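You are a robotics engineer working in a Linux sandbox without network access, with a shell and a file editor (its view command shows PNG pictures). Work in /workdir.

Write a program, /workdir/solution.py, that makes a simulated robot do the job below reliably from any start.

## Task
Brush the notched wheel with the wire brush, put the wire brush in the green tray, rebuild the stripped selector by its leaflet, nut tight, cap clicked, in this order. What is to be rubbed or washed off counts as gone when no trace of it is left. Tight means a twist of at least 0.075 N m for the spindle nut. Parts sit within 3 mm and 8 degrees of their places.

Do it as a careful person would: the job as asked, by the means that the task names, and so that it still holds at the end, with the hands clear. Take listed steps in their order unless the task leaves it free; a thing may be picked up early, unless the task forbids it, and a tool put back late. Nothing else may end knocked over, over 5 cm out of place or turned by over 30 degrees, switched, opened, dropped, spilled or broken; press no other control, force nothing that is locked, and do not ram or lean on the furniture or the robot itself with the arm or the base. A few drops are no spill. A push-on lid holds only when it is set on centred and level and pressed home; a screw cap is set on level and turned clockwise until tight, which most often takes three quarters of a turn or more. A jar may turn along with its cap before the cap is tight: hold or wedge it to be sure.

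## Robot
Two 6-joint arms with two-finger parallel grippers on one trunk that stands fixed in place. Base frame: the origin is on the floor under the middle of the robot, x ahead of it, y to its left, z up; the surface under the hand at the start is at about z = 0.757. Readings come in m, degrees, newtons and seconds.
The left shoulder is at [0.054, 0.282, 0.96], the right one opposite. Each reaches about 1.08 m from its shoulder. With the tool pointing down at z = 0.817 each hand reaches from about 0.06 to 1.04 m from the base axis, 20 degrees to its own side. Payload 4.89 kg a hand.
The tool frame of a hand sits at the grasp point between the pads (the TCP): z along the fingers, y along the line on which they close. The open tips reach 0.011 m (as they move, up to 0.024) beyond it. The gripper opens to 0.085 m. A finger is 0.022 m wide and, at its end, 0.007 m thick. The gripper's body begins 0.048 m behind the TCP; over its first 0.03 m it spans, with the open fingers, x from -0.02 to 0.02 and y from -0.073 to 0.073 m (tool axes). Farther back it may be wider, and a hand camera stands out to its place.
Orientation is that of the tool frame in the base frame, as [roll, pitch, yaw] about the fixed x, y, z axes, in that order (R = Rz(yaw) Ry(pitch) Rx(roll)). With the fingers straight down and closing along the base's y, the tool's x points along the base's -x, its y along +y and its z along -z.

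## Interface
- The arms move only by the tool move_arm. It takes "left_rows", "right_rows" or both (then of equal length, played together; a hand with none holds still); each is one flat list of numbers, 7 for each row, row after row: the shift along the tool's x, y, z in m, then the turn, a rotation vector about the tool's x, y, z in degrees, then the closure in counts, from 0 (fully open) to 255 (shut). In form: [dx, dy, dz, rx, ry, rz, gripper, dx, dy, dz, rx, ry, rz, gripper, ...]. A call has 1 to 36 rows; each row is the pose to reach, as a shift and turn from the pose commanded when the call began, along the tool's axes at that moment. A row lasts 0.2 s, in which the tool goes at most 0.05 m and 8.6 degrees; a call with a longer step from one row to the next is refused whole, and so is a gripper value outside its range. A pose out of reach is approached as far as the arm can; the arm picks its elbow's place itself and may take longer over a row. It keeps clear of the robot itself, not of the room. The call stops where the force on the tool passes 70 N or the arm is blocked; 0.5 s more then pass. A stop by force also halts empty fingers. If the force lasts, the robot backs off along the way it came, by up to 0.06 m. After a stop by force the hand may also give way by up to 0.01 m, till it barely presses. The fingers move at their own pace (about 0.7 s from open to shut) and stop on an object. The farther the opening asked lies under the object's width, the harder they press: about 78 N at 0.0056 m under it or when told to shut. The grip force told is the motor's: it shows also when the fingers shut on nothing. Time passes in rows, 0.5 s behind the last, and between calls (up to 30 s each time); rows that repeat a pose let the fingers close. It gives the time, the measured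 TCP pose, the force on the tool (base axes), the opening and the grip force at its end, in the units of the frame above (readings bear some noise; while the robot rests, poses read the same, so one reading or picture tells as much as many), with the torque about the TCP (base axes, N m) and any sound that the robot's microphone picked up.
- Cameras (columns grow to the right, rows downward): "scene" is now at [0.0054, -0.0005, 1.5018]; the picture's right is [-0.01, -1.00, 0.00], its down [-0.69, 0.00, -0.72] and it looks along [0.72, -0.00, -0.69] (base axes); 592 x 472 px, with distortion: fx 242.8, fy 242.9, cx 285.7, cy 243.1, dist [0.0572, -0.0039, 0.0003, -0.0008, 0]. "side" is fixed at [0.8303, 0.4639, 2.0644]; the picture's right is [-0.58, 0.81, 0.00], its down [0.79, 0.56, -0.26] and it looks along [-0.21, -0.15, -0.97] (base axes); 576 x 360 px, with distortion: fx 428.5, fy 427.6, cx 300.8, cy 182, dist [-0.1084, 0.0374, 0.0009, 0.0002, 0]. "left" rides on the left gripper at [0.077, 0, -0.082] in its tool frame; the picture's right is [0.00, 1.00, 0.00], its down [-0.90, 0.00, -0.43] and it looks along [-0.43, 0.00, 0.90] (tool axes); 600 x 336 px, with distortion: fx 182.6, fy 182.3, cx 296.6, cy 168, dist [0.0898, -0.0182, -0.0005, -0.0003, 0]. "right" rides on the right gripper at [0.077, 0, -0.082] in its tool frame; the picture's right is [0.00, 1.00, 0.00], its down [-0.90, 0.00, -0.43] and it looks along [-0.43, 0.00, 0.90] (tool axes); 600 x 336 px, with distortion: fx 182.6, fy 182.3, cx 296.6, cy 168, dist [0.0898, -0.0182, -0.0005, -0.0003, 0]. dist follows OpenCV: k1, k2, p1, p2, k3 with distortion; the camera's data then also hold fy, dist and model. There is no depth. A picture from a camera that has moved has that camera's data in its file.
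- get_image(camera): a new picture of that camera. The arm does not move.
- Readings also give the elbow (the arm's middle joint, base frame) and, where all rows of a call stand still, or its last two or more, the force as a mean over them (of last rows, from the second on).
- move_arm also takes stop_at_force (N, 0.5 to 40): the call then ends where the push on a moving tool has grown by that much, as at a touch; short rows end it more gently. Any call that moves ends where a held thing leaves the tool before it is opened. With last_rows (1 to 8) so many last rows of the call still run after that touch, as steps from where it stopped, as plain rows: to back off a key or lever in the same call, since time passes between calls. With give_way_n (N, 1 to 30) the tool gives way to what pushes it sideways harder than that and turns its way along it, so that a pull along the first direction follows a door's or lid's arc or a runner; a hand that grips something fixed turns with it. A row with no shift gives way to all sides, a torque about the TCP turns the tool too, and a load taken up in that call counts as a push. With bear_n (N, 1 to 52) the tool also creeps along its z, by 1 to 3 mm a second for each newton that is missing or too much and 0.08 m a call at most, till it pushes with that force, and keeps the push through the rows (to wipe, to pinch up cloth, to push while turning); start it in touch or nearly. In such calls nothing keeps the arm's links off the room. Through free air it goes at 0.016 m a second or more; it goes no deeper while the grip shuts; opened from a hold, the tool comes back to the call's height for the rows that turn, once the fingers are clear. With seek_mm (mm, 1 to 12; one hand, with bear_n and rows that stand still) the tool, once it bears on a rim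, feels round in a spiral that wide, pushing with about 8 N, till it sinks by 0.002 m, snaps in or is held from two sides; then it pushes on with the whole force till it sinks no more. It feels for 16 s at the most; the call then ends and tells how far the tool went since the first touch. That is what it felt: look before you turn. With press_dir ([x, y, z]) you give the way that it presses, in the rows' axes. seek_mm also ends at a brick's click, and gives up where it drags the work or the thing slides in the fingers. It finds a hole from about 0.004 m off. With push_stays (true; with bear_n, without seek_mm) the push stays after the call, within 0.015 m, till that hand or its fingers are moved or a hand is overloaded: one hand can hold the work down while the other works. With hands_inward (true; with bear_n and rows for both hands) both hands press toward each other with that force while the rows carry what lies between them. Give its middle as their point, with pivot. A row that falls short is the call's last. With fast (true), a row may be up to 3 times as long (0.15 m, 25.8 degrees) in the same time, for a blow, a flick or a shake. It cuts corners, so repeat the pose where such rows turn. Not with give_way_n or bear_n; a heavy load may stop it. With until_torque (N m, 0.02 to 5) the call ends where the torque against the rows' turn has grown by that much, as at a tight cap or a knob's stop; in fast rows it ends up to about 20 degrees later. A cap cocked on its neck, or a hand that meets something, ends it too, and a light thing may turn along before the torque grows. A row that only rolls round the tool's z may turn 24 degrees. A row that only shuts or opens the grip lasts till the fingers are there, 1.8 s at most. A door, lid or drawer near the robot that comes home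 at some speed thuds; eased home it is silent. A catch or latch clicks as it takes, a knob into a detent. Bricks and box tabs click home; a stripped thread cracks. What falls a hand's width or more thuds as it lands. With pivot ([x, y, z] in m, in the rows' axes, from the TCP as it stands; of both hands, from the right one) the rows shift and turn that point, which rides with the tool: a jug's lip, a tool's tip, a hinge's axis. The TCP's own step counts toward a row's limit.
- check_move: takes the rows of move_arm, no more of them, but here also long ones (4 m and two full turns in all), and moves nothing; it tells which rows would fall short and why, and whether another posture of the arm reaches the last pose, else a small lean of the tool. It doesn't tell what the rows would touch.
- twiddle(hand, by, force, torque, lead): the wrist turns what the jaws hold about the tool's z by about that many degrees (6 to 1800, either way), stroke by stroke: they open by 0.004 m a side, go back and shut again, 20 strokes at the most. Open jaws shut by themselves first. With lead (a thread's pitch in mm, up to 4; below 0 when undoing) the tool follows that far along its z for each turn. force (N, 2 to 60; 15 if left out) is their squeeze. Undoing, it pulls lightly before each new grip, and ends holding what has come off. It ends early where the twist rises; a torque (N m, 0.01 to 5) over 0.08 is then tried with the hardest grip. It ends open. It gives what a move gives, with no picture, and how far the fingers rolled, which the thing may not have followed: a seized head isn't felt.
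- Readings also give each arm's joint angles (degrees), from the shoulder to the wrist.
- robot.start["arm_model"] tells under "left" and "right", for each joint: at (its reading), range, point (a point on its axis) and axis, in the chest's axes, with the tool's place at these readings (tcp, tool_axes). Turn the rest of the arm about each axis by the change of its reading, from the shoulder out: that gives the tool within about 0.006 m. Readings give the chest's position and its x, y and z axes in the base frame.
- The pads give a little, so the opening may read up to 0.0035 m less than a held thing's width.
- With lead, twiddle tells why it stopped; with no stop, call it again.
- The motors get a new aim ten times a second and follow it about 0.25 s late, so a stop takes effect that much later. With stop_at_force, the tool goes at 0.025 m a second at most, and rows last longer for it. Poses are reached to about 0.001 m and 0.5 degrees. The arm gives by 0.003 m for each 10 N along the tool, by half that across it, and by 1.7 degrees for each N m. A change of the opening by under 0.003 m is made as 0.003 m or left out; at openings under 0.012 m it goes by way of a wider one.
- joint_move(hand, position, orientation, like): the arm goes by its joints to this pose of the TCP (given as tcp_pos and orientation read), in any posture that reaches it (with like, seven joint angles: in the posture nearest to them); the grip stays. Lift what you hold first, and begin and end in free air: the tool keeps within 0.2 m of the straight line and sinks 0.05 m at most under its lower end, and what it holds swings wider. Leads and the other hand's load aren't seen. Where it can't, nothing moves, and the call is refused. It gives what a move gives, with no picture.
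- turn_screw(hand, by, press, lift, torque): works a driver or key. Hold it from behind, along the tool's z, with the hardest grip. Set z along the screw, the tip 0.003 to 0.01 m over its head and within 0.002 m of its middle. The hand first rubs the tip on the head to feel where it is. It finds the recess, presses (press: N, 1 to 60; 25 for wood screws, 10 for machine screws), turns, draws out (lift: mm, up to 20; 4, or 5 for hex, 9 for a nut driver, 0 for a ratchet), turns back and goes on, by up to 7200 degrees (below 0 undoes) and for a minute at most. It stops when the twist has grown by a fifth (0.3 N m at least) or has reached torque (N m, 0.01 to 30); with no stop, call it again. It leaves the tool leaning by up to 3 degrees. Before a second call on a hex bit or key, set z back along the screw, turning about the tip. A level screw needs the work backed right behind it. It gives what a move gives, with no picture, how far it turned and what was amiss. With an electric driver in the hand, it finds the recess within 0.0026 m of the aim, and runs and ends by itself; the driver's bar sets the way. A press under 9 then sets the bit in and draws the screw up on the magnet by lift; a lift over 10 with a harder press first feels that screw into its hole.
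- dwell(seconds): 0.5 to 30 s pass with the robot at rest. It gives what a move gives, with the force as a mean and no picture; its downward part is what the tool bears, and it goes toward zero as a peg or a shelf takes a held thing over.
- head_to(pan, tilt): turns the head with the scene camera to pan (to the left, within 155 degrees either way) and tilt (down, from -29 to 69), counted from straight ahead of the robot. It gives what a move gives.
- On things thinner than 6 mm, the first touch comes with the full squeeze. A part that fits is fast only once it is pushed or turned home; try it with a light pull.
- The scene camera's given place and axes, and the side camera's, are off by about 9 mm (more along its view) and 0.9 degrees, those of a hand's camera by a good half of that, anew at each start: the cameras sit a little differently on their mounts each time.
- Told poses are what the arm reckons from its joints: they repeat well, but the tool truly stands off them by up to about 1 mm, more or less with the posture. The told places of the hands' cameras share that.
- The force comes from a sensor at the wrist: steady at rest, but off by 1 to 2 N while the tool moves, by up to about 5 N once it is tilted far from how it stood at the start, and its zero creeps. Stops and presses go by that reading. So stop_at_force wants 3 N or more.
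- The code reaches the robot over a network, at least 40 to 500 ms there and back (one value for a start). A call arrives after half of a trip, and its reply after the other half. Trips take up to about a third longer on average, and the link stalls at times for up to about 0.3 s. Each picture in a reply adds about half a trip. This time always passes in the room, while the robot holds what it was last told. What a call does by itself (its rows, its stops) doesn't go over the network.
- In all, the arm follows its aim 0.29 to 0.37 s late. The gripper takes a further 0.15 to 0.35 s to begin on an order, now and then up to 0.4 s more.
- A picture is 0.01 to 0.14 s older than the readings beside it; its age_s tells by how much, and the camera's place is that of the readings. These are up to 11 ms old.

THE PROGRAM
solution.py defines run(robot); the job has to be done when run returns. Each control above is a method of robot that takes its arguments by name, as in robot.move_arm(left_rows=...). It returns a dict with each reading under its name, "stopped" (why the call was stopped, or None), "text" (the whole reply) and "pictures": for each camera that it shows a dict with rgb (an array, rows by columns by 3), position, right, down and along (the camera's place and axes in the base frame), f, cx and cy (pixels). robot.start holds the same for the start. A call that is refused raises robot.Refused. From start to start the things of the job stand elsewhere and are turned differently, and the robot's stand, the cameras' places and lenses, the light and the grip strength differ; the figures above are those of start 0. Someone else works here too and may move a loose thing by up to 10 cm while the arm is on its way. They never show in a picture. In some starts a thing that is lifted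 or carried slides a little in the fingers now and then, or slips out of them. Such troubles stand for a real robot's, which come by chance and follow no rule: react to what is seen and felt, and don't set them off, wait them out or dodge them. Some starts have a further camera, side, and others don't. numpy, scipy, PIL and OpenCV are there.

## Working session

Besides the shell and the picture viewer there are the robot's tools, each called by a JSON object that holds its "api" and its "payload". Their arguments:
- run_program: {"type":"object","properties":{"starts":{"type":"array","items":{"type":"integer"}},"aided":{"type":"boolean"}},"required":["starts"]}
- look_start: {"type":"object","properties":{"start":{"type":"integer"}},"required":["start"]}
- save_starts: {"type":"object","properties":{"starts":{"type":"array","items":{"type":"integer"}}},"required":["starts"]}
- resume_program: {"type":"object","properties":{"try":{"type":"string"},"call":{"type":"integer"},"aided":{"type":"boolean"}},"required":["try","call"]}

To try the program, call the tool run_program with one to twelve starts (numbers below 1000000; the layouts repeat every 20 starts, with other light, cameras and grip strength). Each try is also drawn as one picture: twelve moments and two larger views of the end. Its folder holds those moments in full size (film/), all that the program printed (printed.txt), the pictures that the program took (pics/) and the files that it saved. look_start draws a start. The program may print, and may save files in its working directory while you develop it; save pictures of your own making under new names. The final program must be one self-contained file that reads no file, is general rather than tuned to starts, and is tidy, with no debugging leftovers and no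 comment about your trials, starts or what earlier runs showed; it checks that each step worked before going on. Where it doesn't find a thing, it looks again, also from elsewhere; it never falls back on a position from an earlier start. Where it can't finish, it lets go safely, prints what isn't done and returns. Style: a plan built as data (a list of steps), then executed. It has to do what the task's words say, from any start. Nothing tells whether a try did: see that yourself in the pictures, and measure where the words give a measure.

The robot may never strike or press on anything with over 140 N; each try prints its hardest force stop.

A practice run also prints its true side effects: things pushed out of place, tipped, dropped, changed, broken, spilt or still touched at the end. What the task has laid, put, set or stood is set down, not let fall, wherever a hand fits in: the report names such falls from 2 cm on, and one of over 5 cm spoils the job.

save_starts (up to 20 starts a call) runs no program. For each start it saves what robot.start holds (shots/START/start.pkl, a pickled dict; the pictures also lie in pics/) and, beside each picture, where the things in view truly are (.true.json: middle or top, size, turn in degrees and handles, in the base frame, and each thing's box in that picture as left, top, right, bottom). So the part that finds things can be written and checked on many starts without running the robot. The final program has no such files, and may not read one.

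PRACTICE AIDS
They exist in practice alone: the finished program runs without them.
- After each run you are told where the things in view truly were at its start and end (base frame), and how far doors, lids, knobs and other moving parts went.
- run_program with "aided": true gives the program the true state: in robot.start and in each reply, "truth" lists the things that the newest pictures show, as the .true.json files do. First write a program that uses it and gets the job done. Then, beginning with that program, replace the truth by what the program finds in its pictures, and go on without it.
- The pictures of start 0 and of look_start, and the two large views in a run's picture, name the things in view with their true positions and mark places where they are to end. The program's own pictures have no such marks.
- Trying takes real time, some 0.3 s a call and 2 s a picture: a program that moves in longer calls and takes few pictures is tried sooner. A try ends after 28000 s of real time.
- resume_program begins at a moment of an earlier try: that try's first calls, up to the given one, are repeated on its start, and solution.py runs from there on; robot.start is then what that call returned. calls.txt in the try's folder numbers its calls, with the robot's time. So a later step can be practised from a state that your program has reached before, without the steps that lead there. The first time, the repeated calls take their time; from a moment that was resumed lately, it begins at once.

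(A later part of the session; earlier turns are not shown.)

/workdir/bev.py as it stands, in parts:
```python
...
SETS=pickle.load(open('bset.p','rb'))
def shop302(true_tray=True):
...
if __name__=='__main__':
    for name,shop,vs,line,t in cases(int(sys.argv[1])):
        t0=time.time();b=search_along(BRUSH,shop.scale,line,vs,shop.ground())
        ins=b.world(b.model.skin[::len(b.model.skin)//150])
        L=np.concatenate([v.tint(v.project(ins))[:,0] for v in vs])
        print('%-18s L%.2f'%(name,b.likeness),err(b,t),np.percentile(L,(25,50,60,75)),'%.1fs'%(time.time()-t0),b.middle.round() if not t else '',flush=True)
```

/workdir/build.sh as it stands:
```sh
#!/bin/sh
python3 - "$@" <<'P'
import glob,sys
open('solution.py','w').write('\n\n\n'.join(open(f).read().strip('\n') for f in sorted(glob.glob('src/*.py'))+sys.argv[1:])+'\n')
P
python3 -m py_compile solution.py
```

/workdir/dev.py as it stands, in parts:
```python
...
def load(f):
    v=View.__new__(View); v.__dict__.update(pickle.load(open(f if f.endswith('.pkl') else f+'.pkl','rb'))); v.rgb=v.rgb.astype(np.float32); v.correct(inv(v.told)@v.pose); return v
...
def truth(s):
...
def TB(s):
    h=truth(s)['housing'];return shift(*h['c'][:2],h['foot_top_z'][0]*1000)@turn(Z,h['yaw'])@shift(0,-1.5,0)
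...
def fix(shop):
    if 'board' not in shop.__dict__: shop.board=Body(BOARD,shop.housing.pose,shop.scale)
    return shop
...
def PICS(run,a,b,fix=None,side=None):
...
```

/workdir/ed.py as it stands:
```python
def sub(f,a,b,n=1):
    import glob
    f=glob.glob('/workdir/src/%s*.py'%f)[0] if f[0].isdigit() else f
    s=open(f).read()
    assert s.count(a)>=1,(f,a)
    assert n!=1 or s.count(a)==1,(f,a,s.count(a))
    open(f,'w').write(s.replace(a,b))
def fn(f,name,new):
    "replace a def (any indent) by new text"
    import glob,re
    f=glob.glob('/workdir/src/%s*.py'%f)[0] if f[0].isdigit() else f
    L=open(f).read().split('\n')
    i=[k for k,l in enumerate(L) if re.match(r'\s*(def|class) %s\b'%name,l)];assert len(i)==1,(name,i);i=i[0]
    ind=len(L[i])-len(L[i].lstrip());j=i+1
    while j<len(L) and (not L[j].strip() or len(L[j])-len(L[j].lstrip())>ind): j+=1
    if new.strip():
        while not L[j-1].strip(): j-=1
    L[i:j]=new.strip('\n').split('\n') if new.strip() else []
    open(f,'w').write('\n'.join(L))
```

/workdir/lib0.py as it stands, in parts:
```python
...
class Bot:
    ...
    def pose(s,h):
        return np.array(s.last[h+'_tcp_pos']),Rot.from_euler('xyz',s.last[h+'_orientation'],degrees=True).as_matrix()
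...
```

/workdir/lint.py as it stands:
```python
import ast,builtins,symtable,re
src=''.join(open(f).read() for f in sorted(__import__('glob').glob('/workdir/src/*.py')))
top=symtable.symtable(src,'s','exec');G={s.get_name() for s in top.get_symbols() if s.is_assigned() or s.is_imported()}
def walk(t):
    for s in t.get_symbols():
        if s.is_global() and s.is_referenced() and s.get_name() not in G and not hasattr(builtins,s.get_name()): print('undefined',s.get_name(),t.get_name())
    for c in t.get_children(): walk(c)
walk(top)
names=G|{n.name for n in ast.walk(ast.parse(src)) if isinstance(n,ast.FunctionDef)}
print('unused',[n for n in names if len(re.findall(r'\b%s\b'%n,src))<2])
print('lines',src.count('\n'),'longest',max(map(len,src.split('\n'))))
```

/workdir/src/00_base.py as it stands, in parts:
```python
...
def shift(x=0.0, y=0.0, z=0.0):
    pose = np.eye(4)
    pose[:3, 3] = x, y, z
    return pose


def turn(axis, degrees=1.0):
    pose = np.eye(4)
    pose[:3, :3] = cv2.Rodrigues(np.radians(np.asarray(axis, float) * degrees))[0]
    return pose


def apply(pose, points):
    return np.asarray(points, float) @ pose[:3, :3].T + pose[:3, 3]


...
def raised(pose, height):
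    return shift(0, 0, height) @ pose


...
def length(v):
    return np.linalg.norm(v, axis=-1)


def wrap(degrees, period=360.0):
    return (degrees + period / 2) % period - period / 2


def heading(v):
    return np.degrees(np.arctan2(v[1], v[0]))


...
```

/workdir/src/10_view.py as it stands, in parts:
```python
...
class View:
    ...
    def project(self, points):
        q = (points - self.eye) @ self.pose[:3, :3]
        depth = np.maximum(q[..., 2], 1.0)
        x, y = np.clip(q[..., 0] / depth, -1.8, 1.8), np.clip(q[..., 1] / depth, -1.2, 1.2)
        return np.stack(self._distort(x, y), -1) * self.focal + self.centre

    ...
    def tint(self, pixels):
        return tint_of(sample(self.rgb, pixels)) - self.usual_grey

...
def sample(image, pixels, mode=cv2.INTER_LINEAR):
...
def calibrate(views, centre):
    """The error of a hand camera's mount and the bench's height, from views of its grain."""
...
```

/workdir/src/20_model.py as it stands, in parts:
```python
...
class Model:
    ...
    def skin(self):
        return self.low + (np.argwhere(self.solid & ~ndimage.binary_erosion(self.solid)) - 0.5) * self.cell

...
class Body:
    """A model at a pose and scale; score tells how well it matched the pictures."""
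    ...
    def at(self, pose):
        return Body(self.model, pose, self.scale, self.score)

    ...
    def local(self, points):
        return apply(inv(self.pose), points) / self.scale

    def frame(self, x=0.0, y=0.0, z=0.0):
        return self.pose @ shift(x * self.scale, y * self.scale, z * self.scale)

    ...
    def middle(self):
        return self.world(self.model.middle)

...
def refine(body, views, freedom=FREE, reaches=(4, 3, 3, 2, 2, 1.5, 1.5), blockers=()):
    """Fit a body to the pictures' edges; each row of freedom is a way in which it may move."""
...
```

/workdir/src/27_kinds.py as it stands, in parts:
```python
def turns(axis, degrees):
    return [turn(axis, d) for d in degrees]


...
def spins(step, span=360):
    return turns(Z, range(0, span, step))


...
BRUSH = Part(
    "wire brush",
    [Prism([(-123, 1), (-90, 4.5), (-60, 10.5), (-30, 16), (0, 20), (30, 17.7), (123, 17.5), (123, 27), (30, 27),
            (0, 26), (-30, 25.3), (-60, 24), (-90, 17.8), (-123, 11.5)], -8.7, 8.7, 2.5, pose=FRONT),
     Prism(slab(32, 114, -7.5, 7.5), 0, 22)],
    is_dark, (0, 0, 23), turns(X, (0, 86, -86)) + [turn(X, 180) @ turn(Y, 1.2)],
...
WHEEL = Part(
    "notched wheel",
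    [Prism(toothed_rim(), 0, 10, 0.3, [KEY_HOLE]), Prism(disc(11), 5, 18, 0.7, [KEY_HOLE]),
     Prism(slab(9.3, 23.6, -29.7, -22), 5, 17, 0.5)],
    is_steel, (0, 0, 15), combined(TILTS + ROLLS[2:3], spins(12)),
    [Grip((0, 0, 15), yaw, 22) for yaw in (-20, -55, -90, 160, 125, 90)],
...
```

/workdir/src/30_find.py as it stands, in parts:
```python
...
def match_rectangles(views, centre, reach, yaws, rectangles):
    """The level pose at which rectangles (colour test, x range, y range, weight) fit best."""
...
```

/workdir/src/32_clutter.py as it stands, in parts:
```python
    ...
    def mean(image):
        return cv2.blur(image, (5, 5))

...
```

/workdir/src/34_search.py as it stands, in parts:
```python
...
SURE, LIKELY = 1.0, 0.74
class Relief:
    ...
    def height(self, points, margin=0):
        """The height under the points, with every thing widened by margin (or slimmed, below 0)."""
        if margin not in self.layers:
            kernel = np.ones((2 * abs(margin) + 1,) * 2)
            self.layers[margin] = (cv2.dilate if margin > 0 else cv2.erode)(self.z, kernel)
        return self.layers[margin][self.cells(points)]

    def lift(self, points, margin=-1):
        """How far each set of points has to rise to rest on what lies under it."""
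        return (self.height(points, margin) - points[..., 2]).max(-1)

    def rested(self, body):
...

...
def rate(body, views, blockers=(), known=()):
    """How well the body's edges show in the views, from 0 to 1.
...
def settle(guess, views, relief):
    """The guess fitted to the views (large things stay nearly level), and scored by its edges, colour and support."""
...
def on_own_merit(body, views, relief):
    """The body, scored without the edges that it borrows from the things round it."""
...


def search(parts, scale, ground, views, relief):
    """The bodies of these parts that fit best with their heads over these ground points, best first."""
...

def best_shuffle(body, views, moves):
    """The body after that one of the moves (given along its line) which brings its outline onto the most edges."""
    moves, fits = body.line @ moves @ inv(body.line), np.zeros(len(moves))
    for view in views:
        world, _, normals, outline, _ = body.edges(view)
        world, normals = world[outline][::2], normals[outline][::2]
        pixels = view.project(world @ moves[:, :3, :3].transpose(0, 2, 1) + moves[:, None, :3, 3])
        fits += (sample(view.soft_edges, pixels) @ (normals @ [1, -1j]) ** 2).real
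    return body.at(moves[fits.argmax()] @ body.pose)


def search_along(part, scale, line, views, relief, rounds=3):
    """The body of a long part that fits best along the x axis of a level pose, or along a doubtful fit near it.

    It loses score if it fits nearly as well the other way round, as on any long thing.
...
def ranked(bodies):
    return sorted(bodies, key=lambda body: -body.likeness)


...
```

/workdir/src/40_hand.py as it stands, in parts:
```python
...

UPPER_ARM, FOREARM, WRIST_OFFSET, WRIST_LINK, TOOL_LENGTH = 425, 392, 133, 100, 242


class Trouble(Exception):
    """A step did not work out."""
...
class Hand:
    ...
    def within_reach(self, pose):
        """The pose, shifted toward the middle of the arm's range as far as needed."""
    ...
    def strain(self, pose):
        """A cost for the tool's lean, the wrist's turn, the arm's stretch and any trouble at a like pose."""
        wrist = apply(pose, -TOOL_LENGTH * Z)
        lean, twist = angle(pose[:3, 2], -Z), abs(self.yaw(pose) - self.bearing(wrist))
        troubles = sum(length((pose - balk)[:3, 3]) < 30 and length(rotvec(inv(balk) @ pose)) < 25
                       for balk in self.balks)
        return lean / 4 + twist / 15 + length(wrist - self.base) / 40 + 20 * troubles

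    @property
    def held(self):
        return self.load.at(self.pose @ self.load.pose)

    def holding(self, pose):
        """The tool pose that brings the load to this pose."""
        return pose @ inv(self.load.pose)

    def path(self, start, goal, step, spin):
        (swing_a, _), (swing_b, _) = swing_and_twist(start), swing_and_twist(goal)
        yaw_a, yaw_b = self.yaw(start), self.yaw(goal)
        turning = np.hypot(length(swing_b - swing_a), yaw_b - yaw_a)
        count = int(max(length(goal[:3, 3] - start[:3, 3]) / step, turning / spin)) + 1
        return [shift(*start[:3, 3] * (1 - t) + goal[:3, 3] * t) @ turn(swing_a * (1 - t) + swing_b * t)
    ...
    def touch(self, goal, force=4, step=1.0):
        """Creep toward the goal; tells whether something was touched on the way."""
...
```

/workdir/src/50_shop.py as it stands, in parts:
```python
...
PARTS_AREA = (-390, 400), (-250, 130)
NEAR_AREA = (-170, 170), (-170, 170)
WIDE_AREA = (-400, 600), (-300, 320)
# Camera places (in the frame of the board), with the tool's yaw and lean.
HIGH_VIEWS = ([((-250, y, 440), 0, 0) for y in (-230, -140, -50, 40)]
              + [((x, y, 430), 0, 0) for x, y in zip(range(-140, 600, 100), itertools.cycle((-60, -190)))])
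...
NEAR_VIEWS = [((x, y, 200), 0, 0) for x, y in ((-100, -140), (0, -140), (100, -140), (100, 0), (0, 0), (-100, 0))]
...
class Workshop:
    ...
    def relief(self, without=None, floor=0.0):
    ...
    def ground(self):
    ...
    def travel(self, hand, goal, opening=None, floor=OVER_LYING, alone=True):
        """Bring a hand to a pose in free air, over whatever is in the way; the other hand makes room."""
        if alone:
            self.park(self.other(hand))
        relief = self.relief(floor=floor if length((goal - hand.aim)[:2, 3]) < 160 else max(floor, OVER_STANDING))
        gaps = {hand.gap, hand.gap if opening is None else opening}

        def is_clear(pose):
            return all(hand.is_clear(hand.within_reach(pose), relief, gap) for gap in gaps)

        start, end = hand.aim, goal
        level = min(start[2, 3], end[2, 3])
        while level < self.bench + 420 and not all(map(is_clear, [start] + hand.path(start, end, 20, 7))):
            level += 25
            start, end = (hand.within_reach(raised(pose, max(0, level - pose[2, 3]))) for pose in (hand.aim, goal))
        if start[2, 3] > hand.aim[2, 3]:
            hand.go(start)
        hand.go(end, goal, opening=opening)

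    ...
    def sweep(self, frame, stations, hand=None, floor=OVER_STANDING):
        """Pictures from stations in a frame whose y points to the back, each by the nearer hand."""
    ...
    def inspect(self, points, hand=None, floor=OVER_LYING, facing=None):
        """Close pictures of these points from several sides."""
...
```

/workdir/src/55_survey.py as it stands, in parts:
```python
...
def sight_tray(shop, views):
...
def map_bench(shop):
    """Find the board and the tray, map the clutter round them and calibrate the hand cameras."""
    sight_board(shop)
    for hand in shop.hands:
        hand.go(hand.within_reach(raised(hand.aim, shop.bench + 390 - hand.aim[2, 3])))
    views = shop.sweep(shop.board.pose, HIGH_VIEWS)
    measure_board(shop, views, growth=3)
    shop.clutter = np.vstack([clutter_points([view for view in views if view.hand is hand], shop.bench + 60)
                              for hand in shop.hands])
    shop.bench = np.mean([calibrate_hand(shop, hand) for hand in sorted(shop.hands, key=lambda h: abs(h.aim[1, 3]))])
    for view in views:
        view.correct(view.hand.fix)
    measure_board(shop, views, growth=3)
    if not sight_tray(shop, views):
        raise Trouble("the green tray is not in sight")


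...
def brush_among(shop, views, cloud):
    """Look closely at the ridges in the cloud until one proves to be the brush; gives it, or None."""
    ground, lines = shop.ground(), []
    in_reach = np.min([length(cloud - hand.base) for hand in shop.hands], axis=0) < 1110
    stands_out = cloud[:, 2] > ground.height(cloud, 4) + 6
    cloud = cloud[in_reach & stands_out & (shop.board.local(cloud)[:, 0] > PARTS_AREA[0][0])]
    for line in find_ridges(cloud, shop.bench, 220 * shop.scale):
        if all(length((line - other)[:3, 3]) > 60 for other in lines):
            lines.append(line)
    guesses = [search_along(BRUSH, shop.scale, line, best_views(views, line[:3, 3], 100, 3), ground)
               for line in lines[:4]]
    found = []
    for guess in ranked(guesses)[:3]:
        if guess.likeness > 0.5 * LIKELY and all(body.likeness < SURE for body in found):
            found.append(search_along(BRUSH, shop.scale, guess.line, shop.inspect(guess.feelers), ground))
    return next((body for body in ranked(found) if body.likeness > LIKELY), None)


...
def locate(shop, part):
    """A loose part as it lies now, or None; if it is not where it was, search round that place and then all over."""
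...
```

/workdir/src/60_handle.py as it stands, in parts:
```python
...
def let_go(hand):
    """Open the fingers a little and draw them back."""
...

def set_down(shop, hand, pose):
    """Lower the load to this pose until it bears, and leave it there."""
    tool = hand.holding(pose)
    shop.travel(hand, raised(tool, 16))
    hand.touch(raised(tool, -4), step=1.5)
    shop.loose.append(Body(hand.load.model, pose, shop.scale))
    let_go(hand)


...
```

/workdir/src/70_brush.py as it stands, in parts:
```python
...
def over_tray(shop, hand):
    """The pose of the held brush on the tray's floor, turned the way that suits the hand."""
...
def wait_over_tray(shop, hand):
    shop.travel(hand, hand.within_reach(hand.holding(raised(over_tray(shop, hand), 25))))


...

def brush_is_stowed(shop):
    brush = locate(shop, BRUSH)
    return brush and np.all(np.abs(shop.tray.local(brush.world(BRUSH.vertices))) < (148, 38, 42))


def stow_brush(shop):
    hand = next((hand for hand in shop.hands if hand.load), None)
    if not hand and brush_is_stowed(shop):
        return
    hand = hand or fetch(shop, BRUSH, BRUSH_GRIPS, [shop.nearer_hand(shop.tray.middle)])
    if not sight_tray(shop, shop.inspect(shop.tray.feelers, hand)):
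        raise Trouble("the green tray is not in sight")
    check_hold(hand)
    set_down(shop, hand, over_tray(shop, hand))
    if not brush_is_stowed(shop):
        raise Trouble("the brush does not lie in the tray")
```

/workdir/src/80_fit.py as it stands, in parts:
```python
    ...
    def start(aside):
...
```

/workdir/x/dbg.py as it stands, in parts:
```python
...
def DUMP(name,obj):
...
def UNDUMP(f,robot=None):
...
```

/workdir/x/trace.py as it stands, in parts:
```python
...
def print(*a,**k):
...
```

View /workdir/v/a.png

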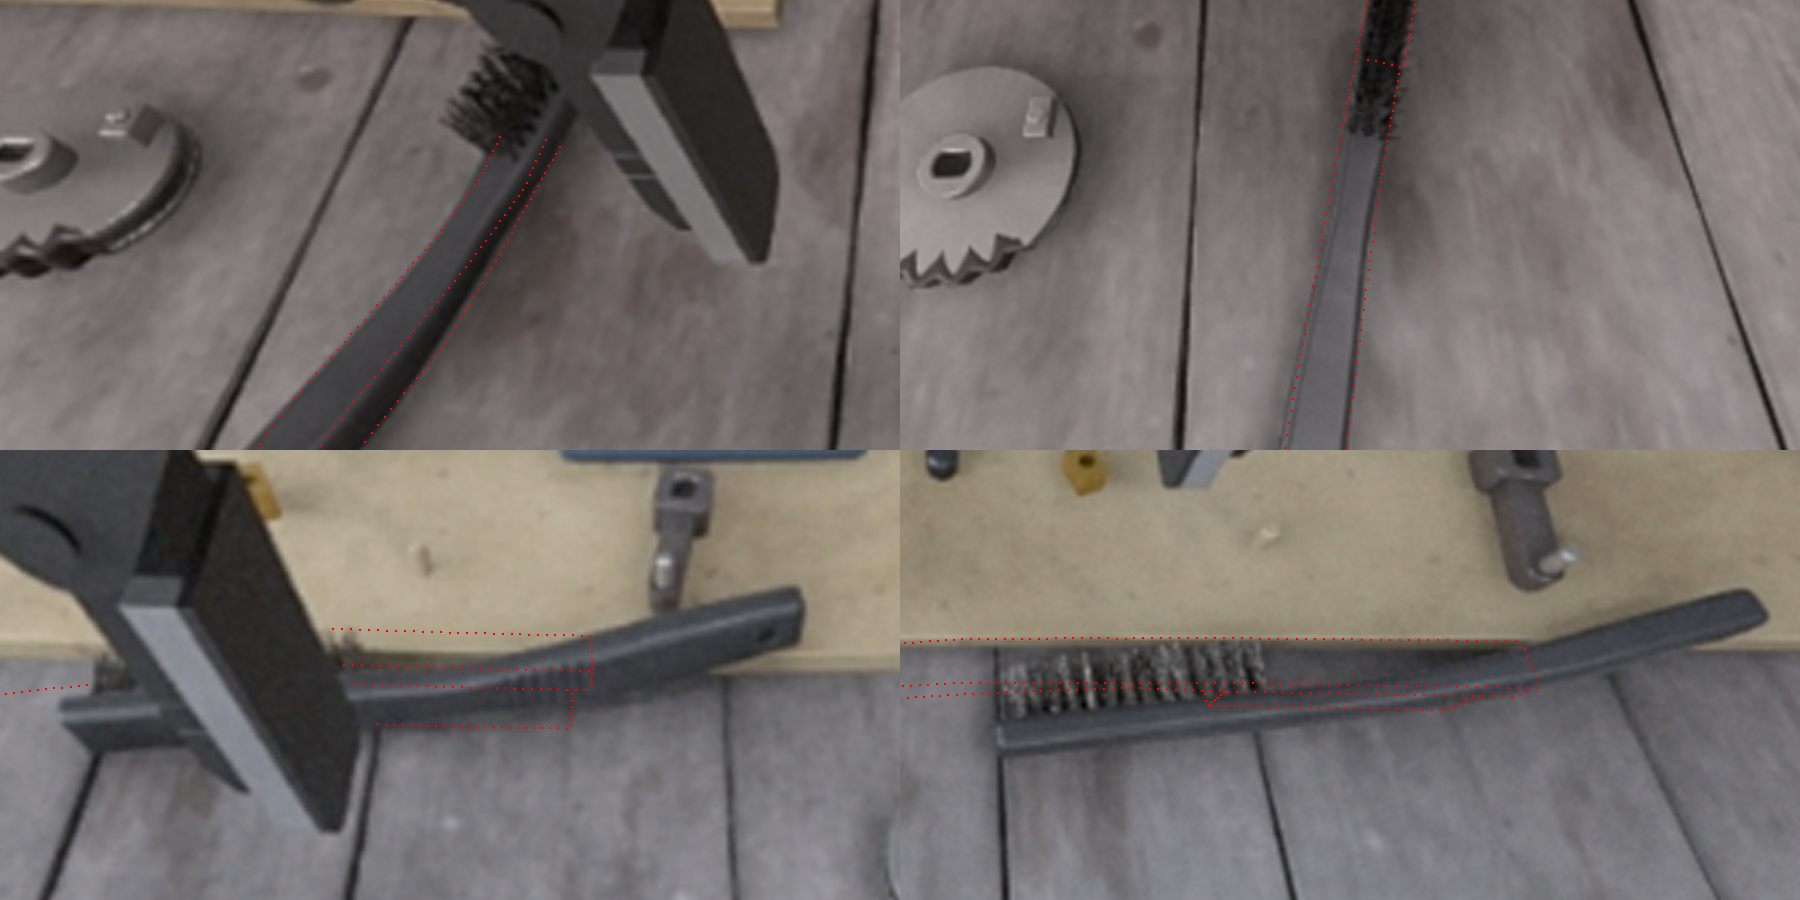

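```bash
cd /workdir && cat > e1.py <<'E'
from ed import *
fn('34_search','best_shuffle','''def best_shuffle(body, views, moves):
    """The body after that one of the moves (given along its line) which brings it onto its edges and its colour."""
    def moved(points):
        return points @ moves[:, :3, :3].transpose(0, 2, 1) + moves[:, None, :3, 3]

    moves, edges, colour = body.line @ moves @ inv(body.line), 0, 0
    inside = moved(body.world(body.model.skin[::len(body.model.skin) // 40]))
    for view in views:
        world, _, normals, outline, _ = body.edges(view)
        world, normals = world[outline][::2], normals[outline][::2]
        edges += (sample(view.soft_edges, view.project(moved(world))) @ (normals @ [1, -1j]) ** 2).real
        colour += body.model.colour(view.tint(view.project(inside))).mean(1)
    return body.at(moves[(edges * colour).argmax()] @ body.pose)
''')
fn('34_search','search_along','''def fits_along(start, views, relief):
    """Fits of a long body near its line, lying level or tipped."""
    shuffles = np.array([shift(0, aside) @ turn(Z, yaw) for aside in range(-30, 31, 2) for yaw in range(-9, 10)])
    level = [best_shuffle(start.at(start.frame(offset)), views, shuffles) for offset in range(-90, 91, 30)]
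    tipped = [best_shuffle(rest, views, shuffles) for guess, rest in zip(level, map(relief.tipped, level))
              if length(rest.feelers - guess.feelers).max() > 3]
    for guesses in (level, tipped):
        guesses = [refine(guess, views, np.diag([5, 5, 0.5, 0.7, 0.7, 3, 0]), (4, 3, 2)) for guess in guesses]
        for guess in sorted(guesses, key=lambda guess: -rate(guess, views))[:2]:
            slides = (guess.at(guess.frame(slide)) for slide in range(-18, 19, 3))
            yield settle(max(slides, key=lambda body: rate(body, views)), views, relief)


def search_along(part, scale, line, views, relief, rounds=3):
    """The body of a long part that fits best along the x axis of a level pose, or along a doubtful fit near it.

    It loses score if it fits nearly as well the other way round, as on any long thing.
    """
    starts = [relief.rested(Body(part, line @ way @ lie @ shift(*-part.middle * scale), scale))
              for way, lie in itertools.product(spins(180), part.lies)]
    bodies = ranked(body for start in starts for body in fits_along(start, views, relief))
    best = bodies[0]
    rival = max(body.score for body in bodies if body.pose[:3, 0] @ best.pose[:3, 0] < 0)
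    best = on_own_merit(Body(part, best.pose, scale, min(best.score, 3 * best.score - 2.5 * rival)), views, relief)
    if rounds == 1 or best.likeness > 1.2 * SURE:
        return best
    return ranked([best, search_along(part, scale, best.line, views, relief, rounds - 1)])[0]
''')
E
PYTHONPATH=. python3 e1.py && sed -i 's/for name,shop,vs,line,t in cases(int(sys.argv\[1\])):/for name,shop,vs,line,t in itertools.islice(cases(int(sys.argv[1])),int(sys.argv[2]),None,2):/; s/,np.percentile(L,(25,50,60,75))//' bev.py && export OMP_NUM_THREADS=1 OPENBLAS_NUM_THREADS=1; (timeout 570 python3 bev.py 24 0 > b0.txt 2>&1 & timeout 570 python3 bev.py 24 1 > b1.txt 2>&1; wait); sort b0.txt b1.txt | awk '{ if ($0 !~ /L1.[2-9].* err  [01]/) print; else n++ } END {print n, "others fine"}'
```

```text
026_start1 352     L0.83 err 16.2 yaw   1 tilt  87/90 23.5s 
026_start19 267    L1.08 err  1.2 yaw  -0 tilt   0/0 18.5s 
031_start11 887    L1.54 err  2.1 yaw   0 tilt   1/0 9.8s 
032_start34 323    L0.55 err 154.1 yaw  14 tilt 178/176 17.1s 
032_start39 269    L0.46 PHANTOM 17.6s [872.  86. 763.]
032_start39 299    L0.86 err  2.0 yaw  -0 tilt   2/0 18.7s 
033_start34 332    L0.40 err 150.2 yaw  13 tilt 178/176 20.2s 
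033_start34 414    L0.29 PHANTOM 25.2s [ 581. -252.  762.]
033_start34 423    L0.59 PHANTOM 23.2s [ 621. -254.  765.]
033_start34 472    L0.81 PHANTOM 19.6s [1141. -185.  764.]
033_start34 480    L0.43 PHANTOM 18.2s [ 863. -574.  767.]
033_start34 529    L0.43 PHANTOM 18.4s [638. 601. 761.]
033_start34 567    L0.26 PHANTOM 24.2s [ 614. -267.  765.]
033_start34 576    L0.39 PHANTOM 21.9s [ 661. -256.  766.]
033_start34 625    L0.13 PHANTOM 30.3s [ 659. -333.  775.]
033_start34 633    L0.35 PHANTOM 18.7s [ 875. -506.  767.]
033_start34 682    L0.42 PHANTOM 18.1s [632. 601. 766.]
034_start34 332    L0.47 PHANTOM 17.6s [ 552. -249.  766.]
034_start34 409    L1.35 PHANTOM 15.8s [571. 171. 770.]
038_start73 220    L1.16 err  0.4 yaw   0 tilt   2/0 18.6s 
038_start83 436    L1.14 err  0.4 yaw   1 tilt  86/90 23.7s 
302 stale tray     L1.01 err  3.2 yaw  -0 tilt  87/100 29.7s 
302 tank           L0.51 PHANTOM 20.2s [1101. -278.  770.]
35 others fine
```

```bash
cd /workdir && cat > t2.py <<'E'
from dev import *
for s in range(20):
    try:
        T=truth(s); print(s,apply(inv(TB(s)),T['brush']['c']).round(),end='; ')
    except Exception as e: print(s,'-',end='; ')
print()
o=[]
for f in glob.glob('runs/03*/log.txt'):
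    for l in open(f):
        m=re.search(r'along brush L(\S+) \[(.*?)\] y(\S+)',l)
        if m:
            p=list(map(float,m[2].split()))
            if p[1]>290: o.append((round(p[1]),round(p[0]),m[1],f.split('/')[1][9:]))
print(sorted(o))
E
python3 t2.py
```

```text
0 [234. 203.   6.]; 1 [245. 166.   6.]; 2 [314. 241.   6.]; 3 [291. 196.   5.]; 4 [279. 251.   6.]; 5 [352. 189.   5.]; 6 [273. 196.   5.]; 7 [227. 178.   5.]; 8 [240. 162.   6.]; 9 [266. 200.   5.]; 10 [335. 207.   6.]; 11 [293. 177.   6.]; 12 [299. 246.   5.]; 13 [299. 177.   6.]; 14 [209. 146.   5.]; 15 [329. 256.   6.]; 16 [319. 143.   6.]; 17 [294. 194.   5.]; 18 [294. 150.   5.]; 19 [270. 193.   6.]; 
[(316, 583, '0.34', '66'), (334, 487, '0.61', '9'), (451, 260, '0.98', '14'), (451, 282, '1.03', '38'), (456, 305, '0.51', '62'), (458, 298, '0.64', '7'), (458, 312, '0.65', '34'), (460, 334, '0.71', '12'), (460, 360, '0.66', '10'), (462, 330, '0.70', '34'), (463, 304, '0.79', '5'), (463, 356, '0.44', '73'), (464, 329, '0.82', '2'), (464, 374, '0.63', '10'), (467, 362, '0.84', '13'), (469, 408, '0.57', '48'), (470, 357, '0.61', '14'), (470, 373, '0.76', '34'), (471, 399, '0.65', '8'), (472, 378, '0.72', '36'), (472, 401, '1.01', '36'), (473, 408, '0.74', '38'), (474, 265, '0.82', '62'), (474, 403, '0.63', '39'), (476, 398, '0.67', '2'), (476, 402, '1.24', '34'), (478, 299, '0.56', '56'), (480, 401, '0.60', '39'), (480, 423, '0.49', '69'), (480, 436, '0.64', '8'), (481, 451, '0.57', '54'), (482, 442, '0.64', '13'), (486, 474, '0.58', '73'), (490, 377, '1.23', '35'), (491, 366, '1.32', '12'), (492, 465, '0.61', '39')]
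```

```bash
cd /workdir && cat > e1.py <<'E'
from ed import *
sub('40_hand','''    def holding(self, pose):''','''    @property
    def load_room(self):
        """The points (in the tool's frame) that the load takes up if it swings a little between the pads."""
        return np.vstack([apply(swing, self.load.feelers) for swing in turns(Y, (-SWING, SWING))])

    def holding(self, pose):''')
sub('40_hand','''425, 392, 133, 100, 242
''','''425, 392, 133, 100, 242
SWING = 20.0
''')
sub('50_shop','''        gaps = {hand.gap, hand.gap if opening is None else opening}

        def is_clear(pose):
            return all(hand.is_clear(hand.within_reach(pose), relief, gap) for gap in gaps)
''','''        things, gaps = self.relief(), {hand.gap, hand.gap if opening is None else opening}

        def is_clear(pose):
            pose = hand.within_reach(pose)
            if hand.load and things.lift(apply(pose, hand.load_room), 25) > 0:
                return False
            return all(hand.is_clear(pose, relief, gap) for gap in gaps)
''')
sub('50_shop','''WIDE_AREA = (-400, 600), (-300, 320)
''','''WIDE_AREA = (-400, 600), (-300, 320)
BRUSH_DEPTH = 410
''')
sub('55_survey','''    in_reach = np.min([length(cloud - hand.base) for hand in shop.hands], axis=0) < 1110
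    stands_out = cloud[:, 2] > ground.height(cloud, 4) + 6
    cloud = cloud[in_reach & stands_out & (shop.board.local(cloud)[:, 0] > PARTS_AREA[0][0])]
''','''    x, y, _ = shop.board.local(cloud).T
    in_reach = np.min([length(cloud - hand.base) for hand in shop.hands], axis=0) < 1110
    stands_out = cloud[:, 2] > ground.height(cloud, 4) + 6
    cloud = cloud[in_reach & stands_out & (x > PARTS_AREA[0][0]) & (y < BRUSH_DEPTH)]
''')
fn('60_handle','set_down','''def lower(shop, hand, tool):
    """Come over this tool pose and ease down to it; an end of the load that has sagged is pushed back on the way."""
    shop.travel(hand, hand.within_reach(raised(tool, 4 + hand.load.model.radius / 2)))
    hand.touch(tool, force=12, step=4)


def set_down(shop, hand, pose):
    """Lower the load to this pose until it bears, and leave it there."""
    tool = hand.holding(pose)
    lower(shop, hand, raised(tool, 12))
    hand.touch(raised(tool, -4), step=1.5)
    shop.loose.append(Body(hand.load.model, pose, shop.scale))
    let_go(hand)
''')
sub('70_brush','''    shop.travel(hand, hand.within_reach(hand.holding(raised(over_tray(shop, hand), 25))))''','''    lower(shop, hand, hand.within_reach(hand.holding(raised(over_tray(shop, hand), 25))))''')
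fn('70_brush','brush_is_stowed','''def find_tray(shop, hand=None):
    """See where the tray stands now, from higher up if it does not show at once."""
    above = shop.board.frame(*shop.board.local(shop.tray.middle)[:2], 120)
    if not (sight_tray(shop, shop.inspect(shop.tray.feelers, hand))
            or sight_tray(shop, shop.sweep(above, NEAR_VIEWS, hand))):
        raise Trouble("the green tray is not in sight")


def brush_is_stowed(shop):
    find_tray(shop)
    brush = locate(shop, BRUSH)
    return brush and np.all(np.abs(shop.tray.local(brush.world(BRUSH.vertices))) < (148, 38, 42))
''')
sub('70_brush','''    if not sight_tray(shop, shop.inspect(shop.tray.feelers, hand)):
        raise Trouble("the green tray is not in sight")
    check_hold''','''    find_tray(shop, hand)
    check_hold''')
E
PYTHONPATH=. python3 e1.py && cat > t2.py <<'E'
from bev import *
n=0
for i,s in enumerate(SETS):
    if not s['truth'] or i%2!=int(sys.argv[1]): continue
    vs=[load(s['run']+'/p%04d'%i) for i in s['ids']]
    t=[t for v in vs for t in v.truth or [] if t['name']=='green tray' and 'centre' in t]
    if not t or length(np.subtract(t[-1]['centre'],s['truth']['centre']))>0.04: continue
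    t=t[-1]; shop=fix(UNDUMP(s['ck']))
    fit,_=match_rectangles(vs, (700, -100, shop.bench + 6), 750, range(-180, 0, 3),[(is_green, (-144, 144), (-38, 38), 1.0)])
    ok=sight_tray(shop,vs)
    print('%s %.2f'%(s['run'][14:],fit),ok and '%s %.0f'%(shop.tray.local(np.array(t['centre'])*1000)[:2].round(),wrap(heading(shop.tray.pose[:3,0])-t['yaw'],180)),end=' | ',flush=True)
E
export OMP_NUM_THREADS=1 OPENBLAS_NUM_THREADS=1; (timeout 500 python3 t2.py 0 > b0.txt 2>&1 & timeout 500 python3 t2.py 1 > b1.txt 2>&1; wait); cat b0.txt b1.txt
```

```text
16 1.02 [-1.  0.] 0 | 19 1.13 [-2. -3.] -1 | 3 1.06 [-0.  0.] 0 | 0 1.02 [0. 0.] 0 | 1 1.02 [0. 0.] -0 | 3 1.07 [-0.  1.] 1 | 2 1.05 [ 1. -1.] -0 | 4 1.05 [ 2. -1.] -0 | 5 1.09 [-1. -2.] 0 | 6 1.05 [1. 0.] 0 | 7 1.04 [ 1. -1.] 1 | 9 1.07 [-1.  1.] -0 | 10 1.06 [1. 0.] -0 | 11 1.06 [-3.  1.] 0 | 12 1.07 [2. 1.] -0 | 13 1.06 [-0. -1.] -0 | 8 1.03 [0. 1.] 1 | 35 1.02 [ 1. -1.] 1 | 36 1.02 [0. 1.] -0 | 37 1.08 [-1.  1.] 1 | 38 1.04 [0. 0.] -1 | 39 1.03 [-0.  0.] -0 | 34 1.07 [-0. -0.] -1 | 41 1.03 [-1. -0.] 0 | 43 1.06 [1. 1.] 0 | 48 1.03 [0. 1.] 1 | 54 1.04 [0. 0.] -0 | 56 1.03 [-0.  2.] 0 | 60 1.01 [-2.  0.] 0 | 62 1.05 [ 1. -0.] 1 | 63 1.06 [1. 0.] 0 | 65 1.08 [ 1. -2.] 0 | 66 1.05 [-0. -0.] 1 | 67 1.04 [ 0. -1.] 1 | 69 1.05 [-2.  1.] -0 | 70 1.04 [0. 2.] 1 | 71 1.05 [-1.  2.] 0 | 72 1.07 [1. 0.] -0 | 73 1.06 [-3.  2.] -0 | 83 1.06 [1. 1.] 0 | 71 1.05 [-1.  2.] 0 | 16 1.03 [ 1. -0.] 0 | 19 1.04 [-0. -1.] -1 | 3 1.06 [-1.  1.] 1 | 2 1.04 [ 0. -2.] 0 | 4 1.05 [ 2. -1.] -0 | 5 1.09 [-0. -2.] 0 | 6 1.05 [1. 1.] 0 | 7 1.05 [ 0. -0.] 1 | 9 1.07 [-1.  0.] -0 | 10 1.06 [1. 0.] -0 | 11 1.07 [-3.  1.] 0 | 12 1.07 [2. 1.] -0 | 13 1.05 [-1. -1.] -0 | 14 1.06 [-0. -0.] -0 | 8 1.03 [0. 0.] 1 | 35 1.02 [1. 2.] 0 | 37 1.07 [-1.  1.] 1 | 38 1.04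 [0. 0.] -1 | 39 1.02 [-0.  0.] -0 | 41 1.03 [-1. -0.] 0 | 43 1.05 [1. 1.] 1 | 48 1.02 [0. 1.] 1 | 54 1.05 [0. 1.] -0 | 56 1.03 [-0.  2.] 0 | 40 1.03 [ 0. -1.] 0 | 60 1.01 [-2. -0.] 0 | 62 1.05 [ 0. -0.] 1 | 63 1.05 [1. 1.] 0 | 65 1.08 [1. 0.] 0 | 66 1.05 [2. 1.] 1 | 67 1.04 [ 0. -1.] 0 | 69 1.05 [-2.  2.] -0 | 70 1.04 [-0.  1.] 0 | 71 1.05 [-1.  2.] 0 | 72 1.07 [1. 0.] -0 | 73 1.07 [-3.  2.] -0 | 83 1.06 [1. 1.] 1 | 
```

```bash
cd /workdir && cat > t2.py <<'E'
from bev import *
shop,fx,old=shop302(False)
shop.loose.append(old); old.score=0
shop.right.fix=fx
cal=[v for v in PICS('046_start302',0,100,side='left') if v.eye[2]<shop.bench+300][:6]
frame = shop.front @ turn(Z, -90) @ shift(-40, 0, 9)
f=calibrate(cal,frame[:3,3]-9*Z); print(f[1],shop.bench); shop.left.fix=f[0]
print([(b.model.name,b.middle.round()) for b in shop.loose if b.model is WHEEL],shop.left.load,shop.right.load)
for h in shop.hands: h.heard_snap=False
os.makedirs('ck',exist_ok=True); DUMP('ck/c_4_316_617.3',shop)
E
python3 t2.py && python3 lint.py; ./build.sh x/dbg.py x/trace.py && echo '{"cap":400,"from":"030_start2","force":"/workdir/ck/c_4_316_617.3.p","last":5}' > cfg.json
```

```text
756.7347500056237 757.1136652597794
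[('notched wheel', array([439.,   1., 766.]))] None None
unused []
lines 2522 longest 120
```

{"api": "resume_program", "payload": {"try": "046_start302", "call": 316}}

```text
start 302: the program ran to its end; ended at 780 s after 94 calls; force stops 0; side effects: none; picture: runs/047_start302/film.png
truly, at the start (base frame, m): wire brush middle [0.889, -0.198, 0.771], turned 148.0 degrees; notched wheel middle [0.672, 0.014, 0.782], turned 84.0 degrees; green tray top [0.608, -0.346, 0.761], turned -79.0 degrees; shift arm middle [0.574, 0.184, 0.775], turned -50.0 degrees; selector spindle middle [0.67, -0.064, 0.797], turned -96.0 degrees; lever spring middle [0.519, 0.012, 0.763], turned -20.0 degrees; detent lever middle [0.753, 0.313, 0.771], turned 158.0 degrees; brass shoe middle [0.561, 0.441, 0.762], turned 166.0 degrees; cable adjuster middle [0.565, -0.048, 0.771], turned -6.0 degrees; cable adjuster middle [0.558, -0.11, 0.771], turned -6.0 degrees; spindle nut middle [0.658, 0.292, 0.77], turned 146.0 degrees; black pivot cap middle [0.643, 0.373, 0.77], turned 65.0 degrees; green tray middle [0.608, -0.346, 0.763], turned -79.0 degrees; selector housing middle [0.684, 0.139, 0.809], turned -96.0 degrees; selector parts board middle [0.639, 0.134, 0.77], turned -96.0 degrees; selector wheel middle [0.929, 0.323, 0.805], turned to 0.0 degrees (shut -36.0, open 36.0)
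truly, at the end (base frame, m): wire brush middle [0.574, -0.344, 0.775], turned -90.0 degrees; notched wheel middle [0.439, 0.001, 0.765], turned -7.0 degrees; green tray top [0.574, -0.345, 0.761], turned -90.0 degrees; shift arm middle [0.574, 0.184, 0.775], turned -50.0 degrees; selector spindle middle [0.67, -0.064, 0.797], turned -96.0 degrees; lever spring middle [0.519, 0.012, 0.763], turned -20.0 degrees; detent lever middle [0.753, 0.313, 0.771], turned 158.0 degrees; brass shoe middle [0.561, 0.441, 0.762], turned 166.0 degrees; cable adjuster middle [0.565, -0.048, 0.771], turned -6.0 degrees; cable adjuster middle [0.558, -0.11, 0.771], turned -6.0 degrees; black pivot cap middle [0.643, 0.373, 0.77], turned 65.0 degrees; green tray middle [0.574, -0.345, 0.763], turned -90.0 degrees; piston middle [0.47, -0.562, 0.786], turned -66.0 degrees; rubber clog middle [0.849, -0.509, 0.79], turned -101.0 degrees; stator plate middle [0.445, -0.644, 0.767], turned -86.0 degrees; rubber clog middle [0.962, -0.51, 0.79], turned -101.0 degrees
truly, parts that move: selector wheel turns from -36 (shut) to 36 (open) degrees: 0 at the start, 0 to 0 on the way, 0 at the end; degreaser spray trigger turns from 0 (shut) to 20 (open) degrees: -0 at the start, -0 to -0 on the way, -0 at the end; roller lever turns from 0 (shut) to 18 (open) degrees: 0.1 at the start, 0.1 to 0.1 on the way, 0.1 at the end
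```

```bash
cd /workdir && cut -c1-150 runs/047_start302/log.txt
```

```text
[316|0|c1] resumed /workdir/ck/c_4_316_617.3.p
[317|618|c1] STEP 4 put the wire brush in the green tray
[333|638|c13]  along brush L1.40 [492.6 -22.1  10.6] y-147 t87
[333|638|c13]  confirm brush L1.40 [492.6 -22.1  10.6] y-147 t87 was brush L0.00 [489.1 -15.5   7.7] y-162 t0
[341|656|c14]  confirm brush L1.45 [492.3 -22.2  10.6] y-147 t87 was brush L1.40 [492.6 -22.1  10.6] y-147 t87
[341|656|c14]  pick right w 11.5 ah 0.0 open 19 cost 24 tilt 6
[343|662|c14]   rate 0.38 [492.1 -22.6  10.6]
[346|667|c14]   gap 11.3 of 11.1
[356|690|c14]  passed to left 16.8 [-2.4  0.2  1.7]
[358|699|c15]    touch [ -46.8 -235.4    3. ] y180 gap 16.8 F [0.5 0.4 0. ] Tz 0.03
[359|700|c15]    > move_arm stopped in row 5 (left hand): TOUCH
[359|700|c15]    touch [ -47.2 -234.4   -0.1] y-180 gap 16.8 F [0.1 0.9 0.7] Tz 0.04
[369|713|c16]  confirm brush L1.55 [ -43.4 -225.1    4.4] y-177 t0 was brush L0.00 [ -45.2 -227.     4.3] y-180 t0
[369|713|c16]  pick right w 18 ah 0.0 open 25 cost 22 tilt 0
[372|723|c16]   rate 0.48 [ -46.6 -225.9    4.4]
[375|729|c16]   gap 17.3 of 17.4
[387|743|c17]   hold [-0.17  0.    0.  ] [-0.  0.  0.]
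[389|752|c17]    touch [509.8 -53.9   7.6] y7 gap 17.3 F [-1.1  0.3  0.8] Tz 0.01
[390|754|c17]    > move_arm stopped in row 11 (right hand): TOUCH
[390|754|c17]    touch [509.6 -53.7  -4.4] y7 gap 17.3 F [-0.7  0.5  2.1] Tz 0.0
[409|778|c20]  confirm brush L1.56 [492.  -51.6   7.7] y7 t0 was brush L0.00 [492.3 -52.7   8.2] y7 t0
[409|778|c20] ALL DONE
[410|780|c20] END 287 MB ['lever spring']
```

```bash
cd /workdir && ./build.sh && python3 lint.py && cp solution.py bak/solution048.py && cp -r src bak/src048
```

```text
unused []
lines 2522 longest 120
```

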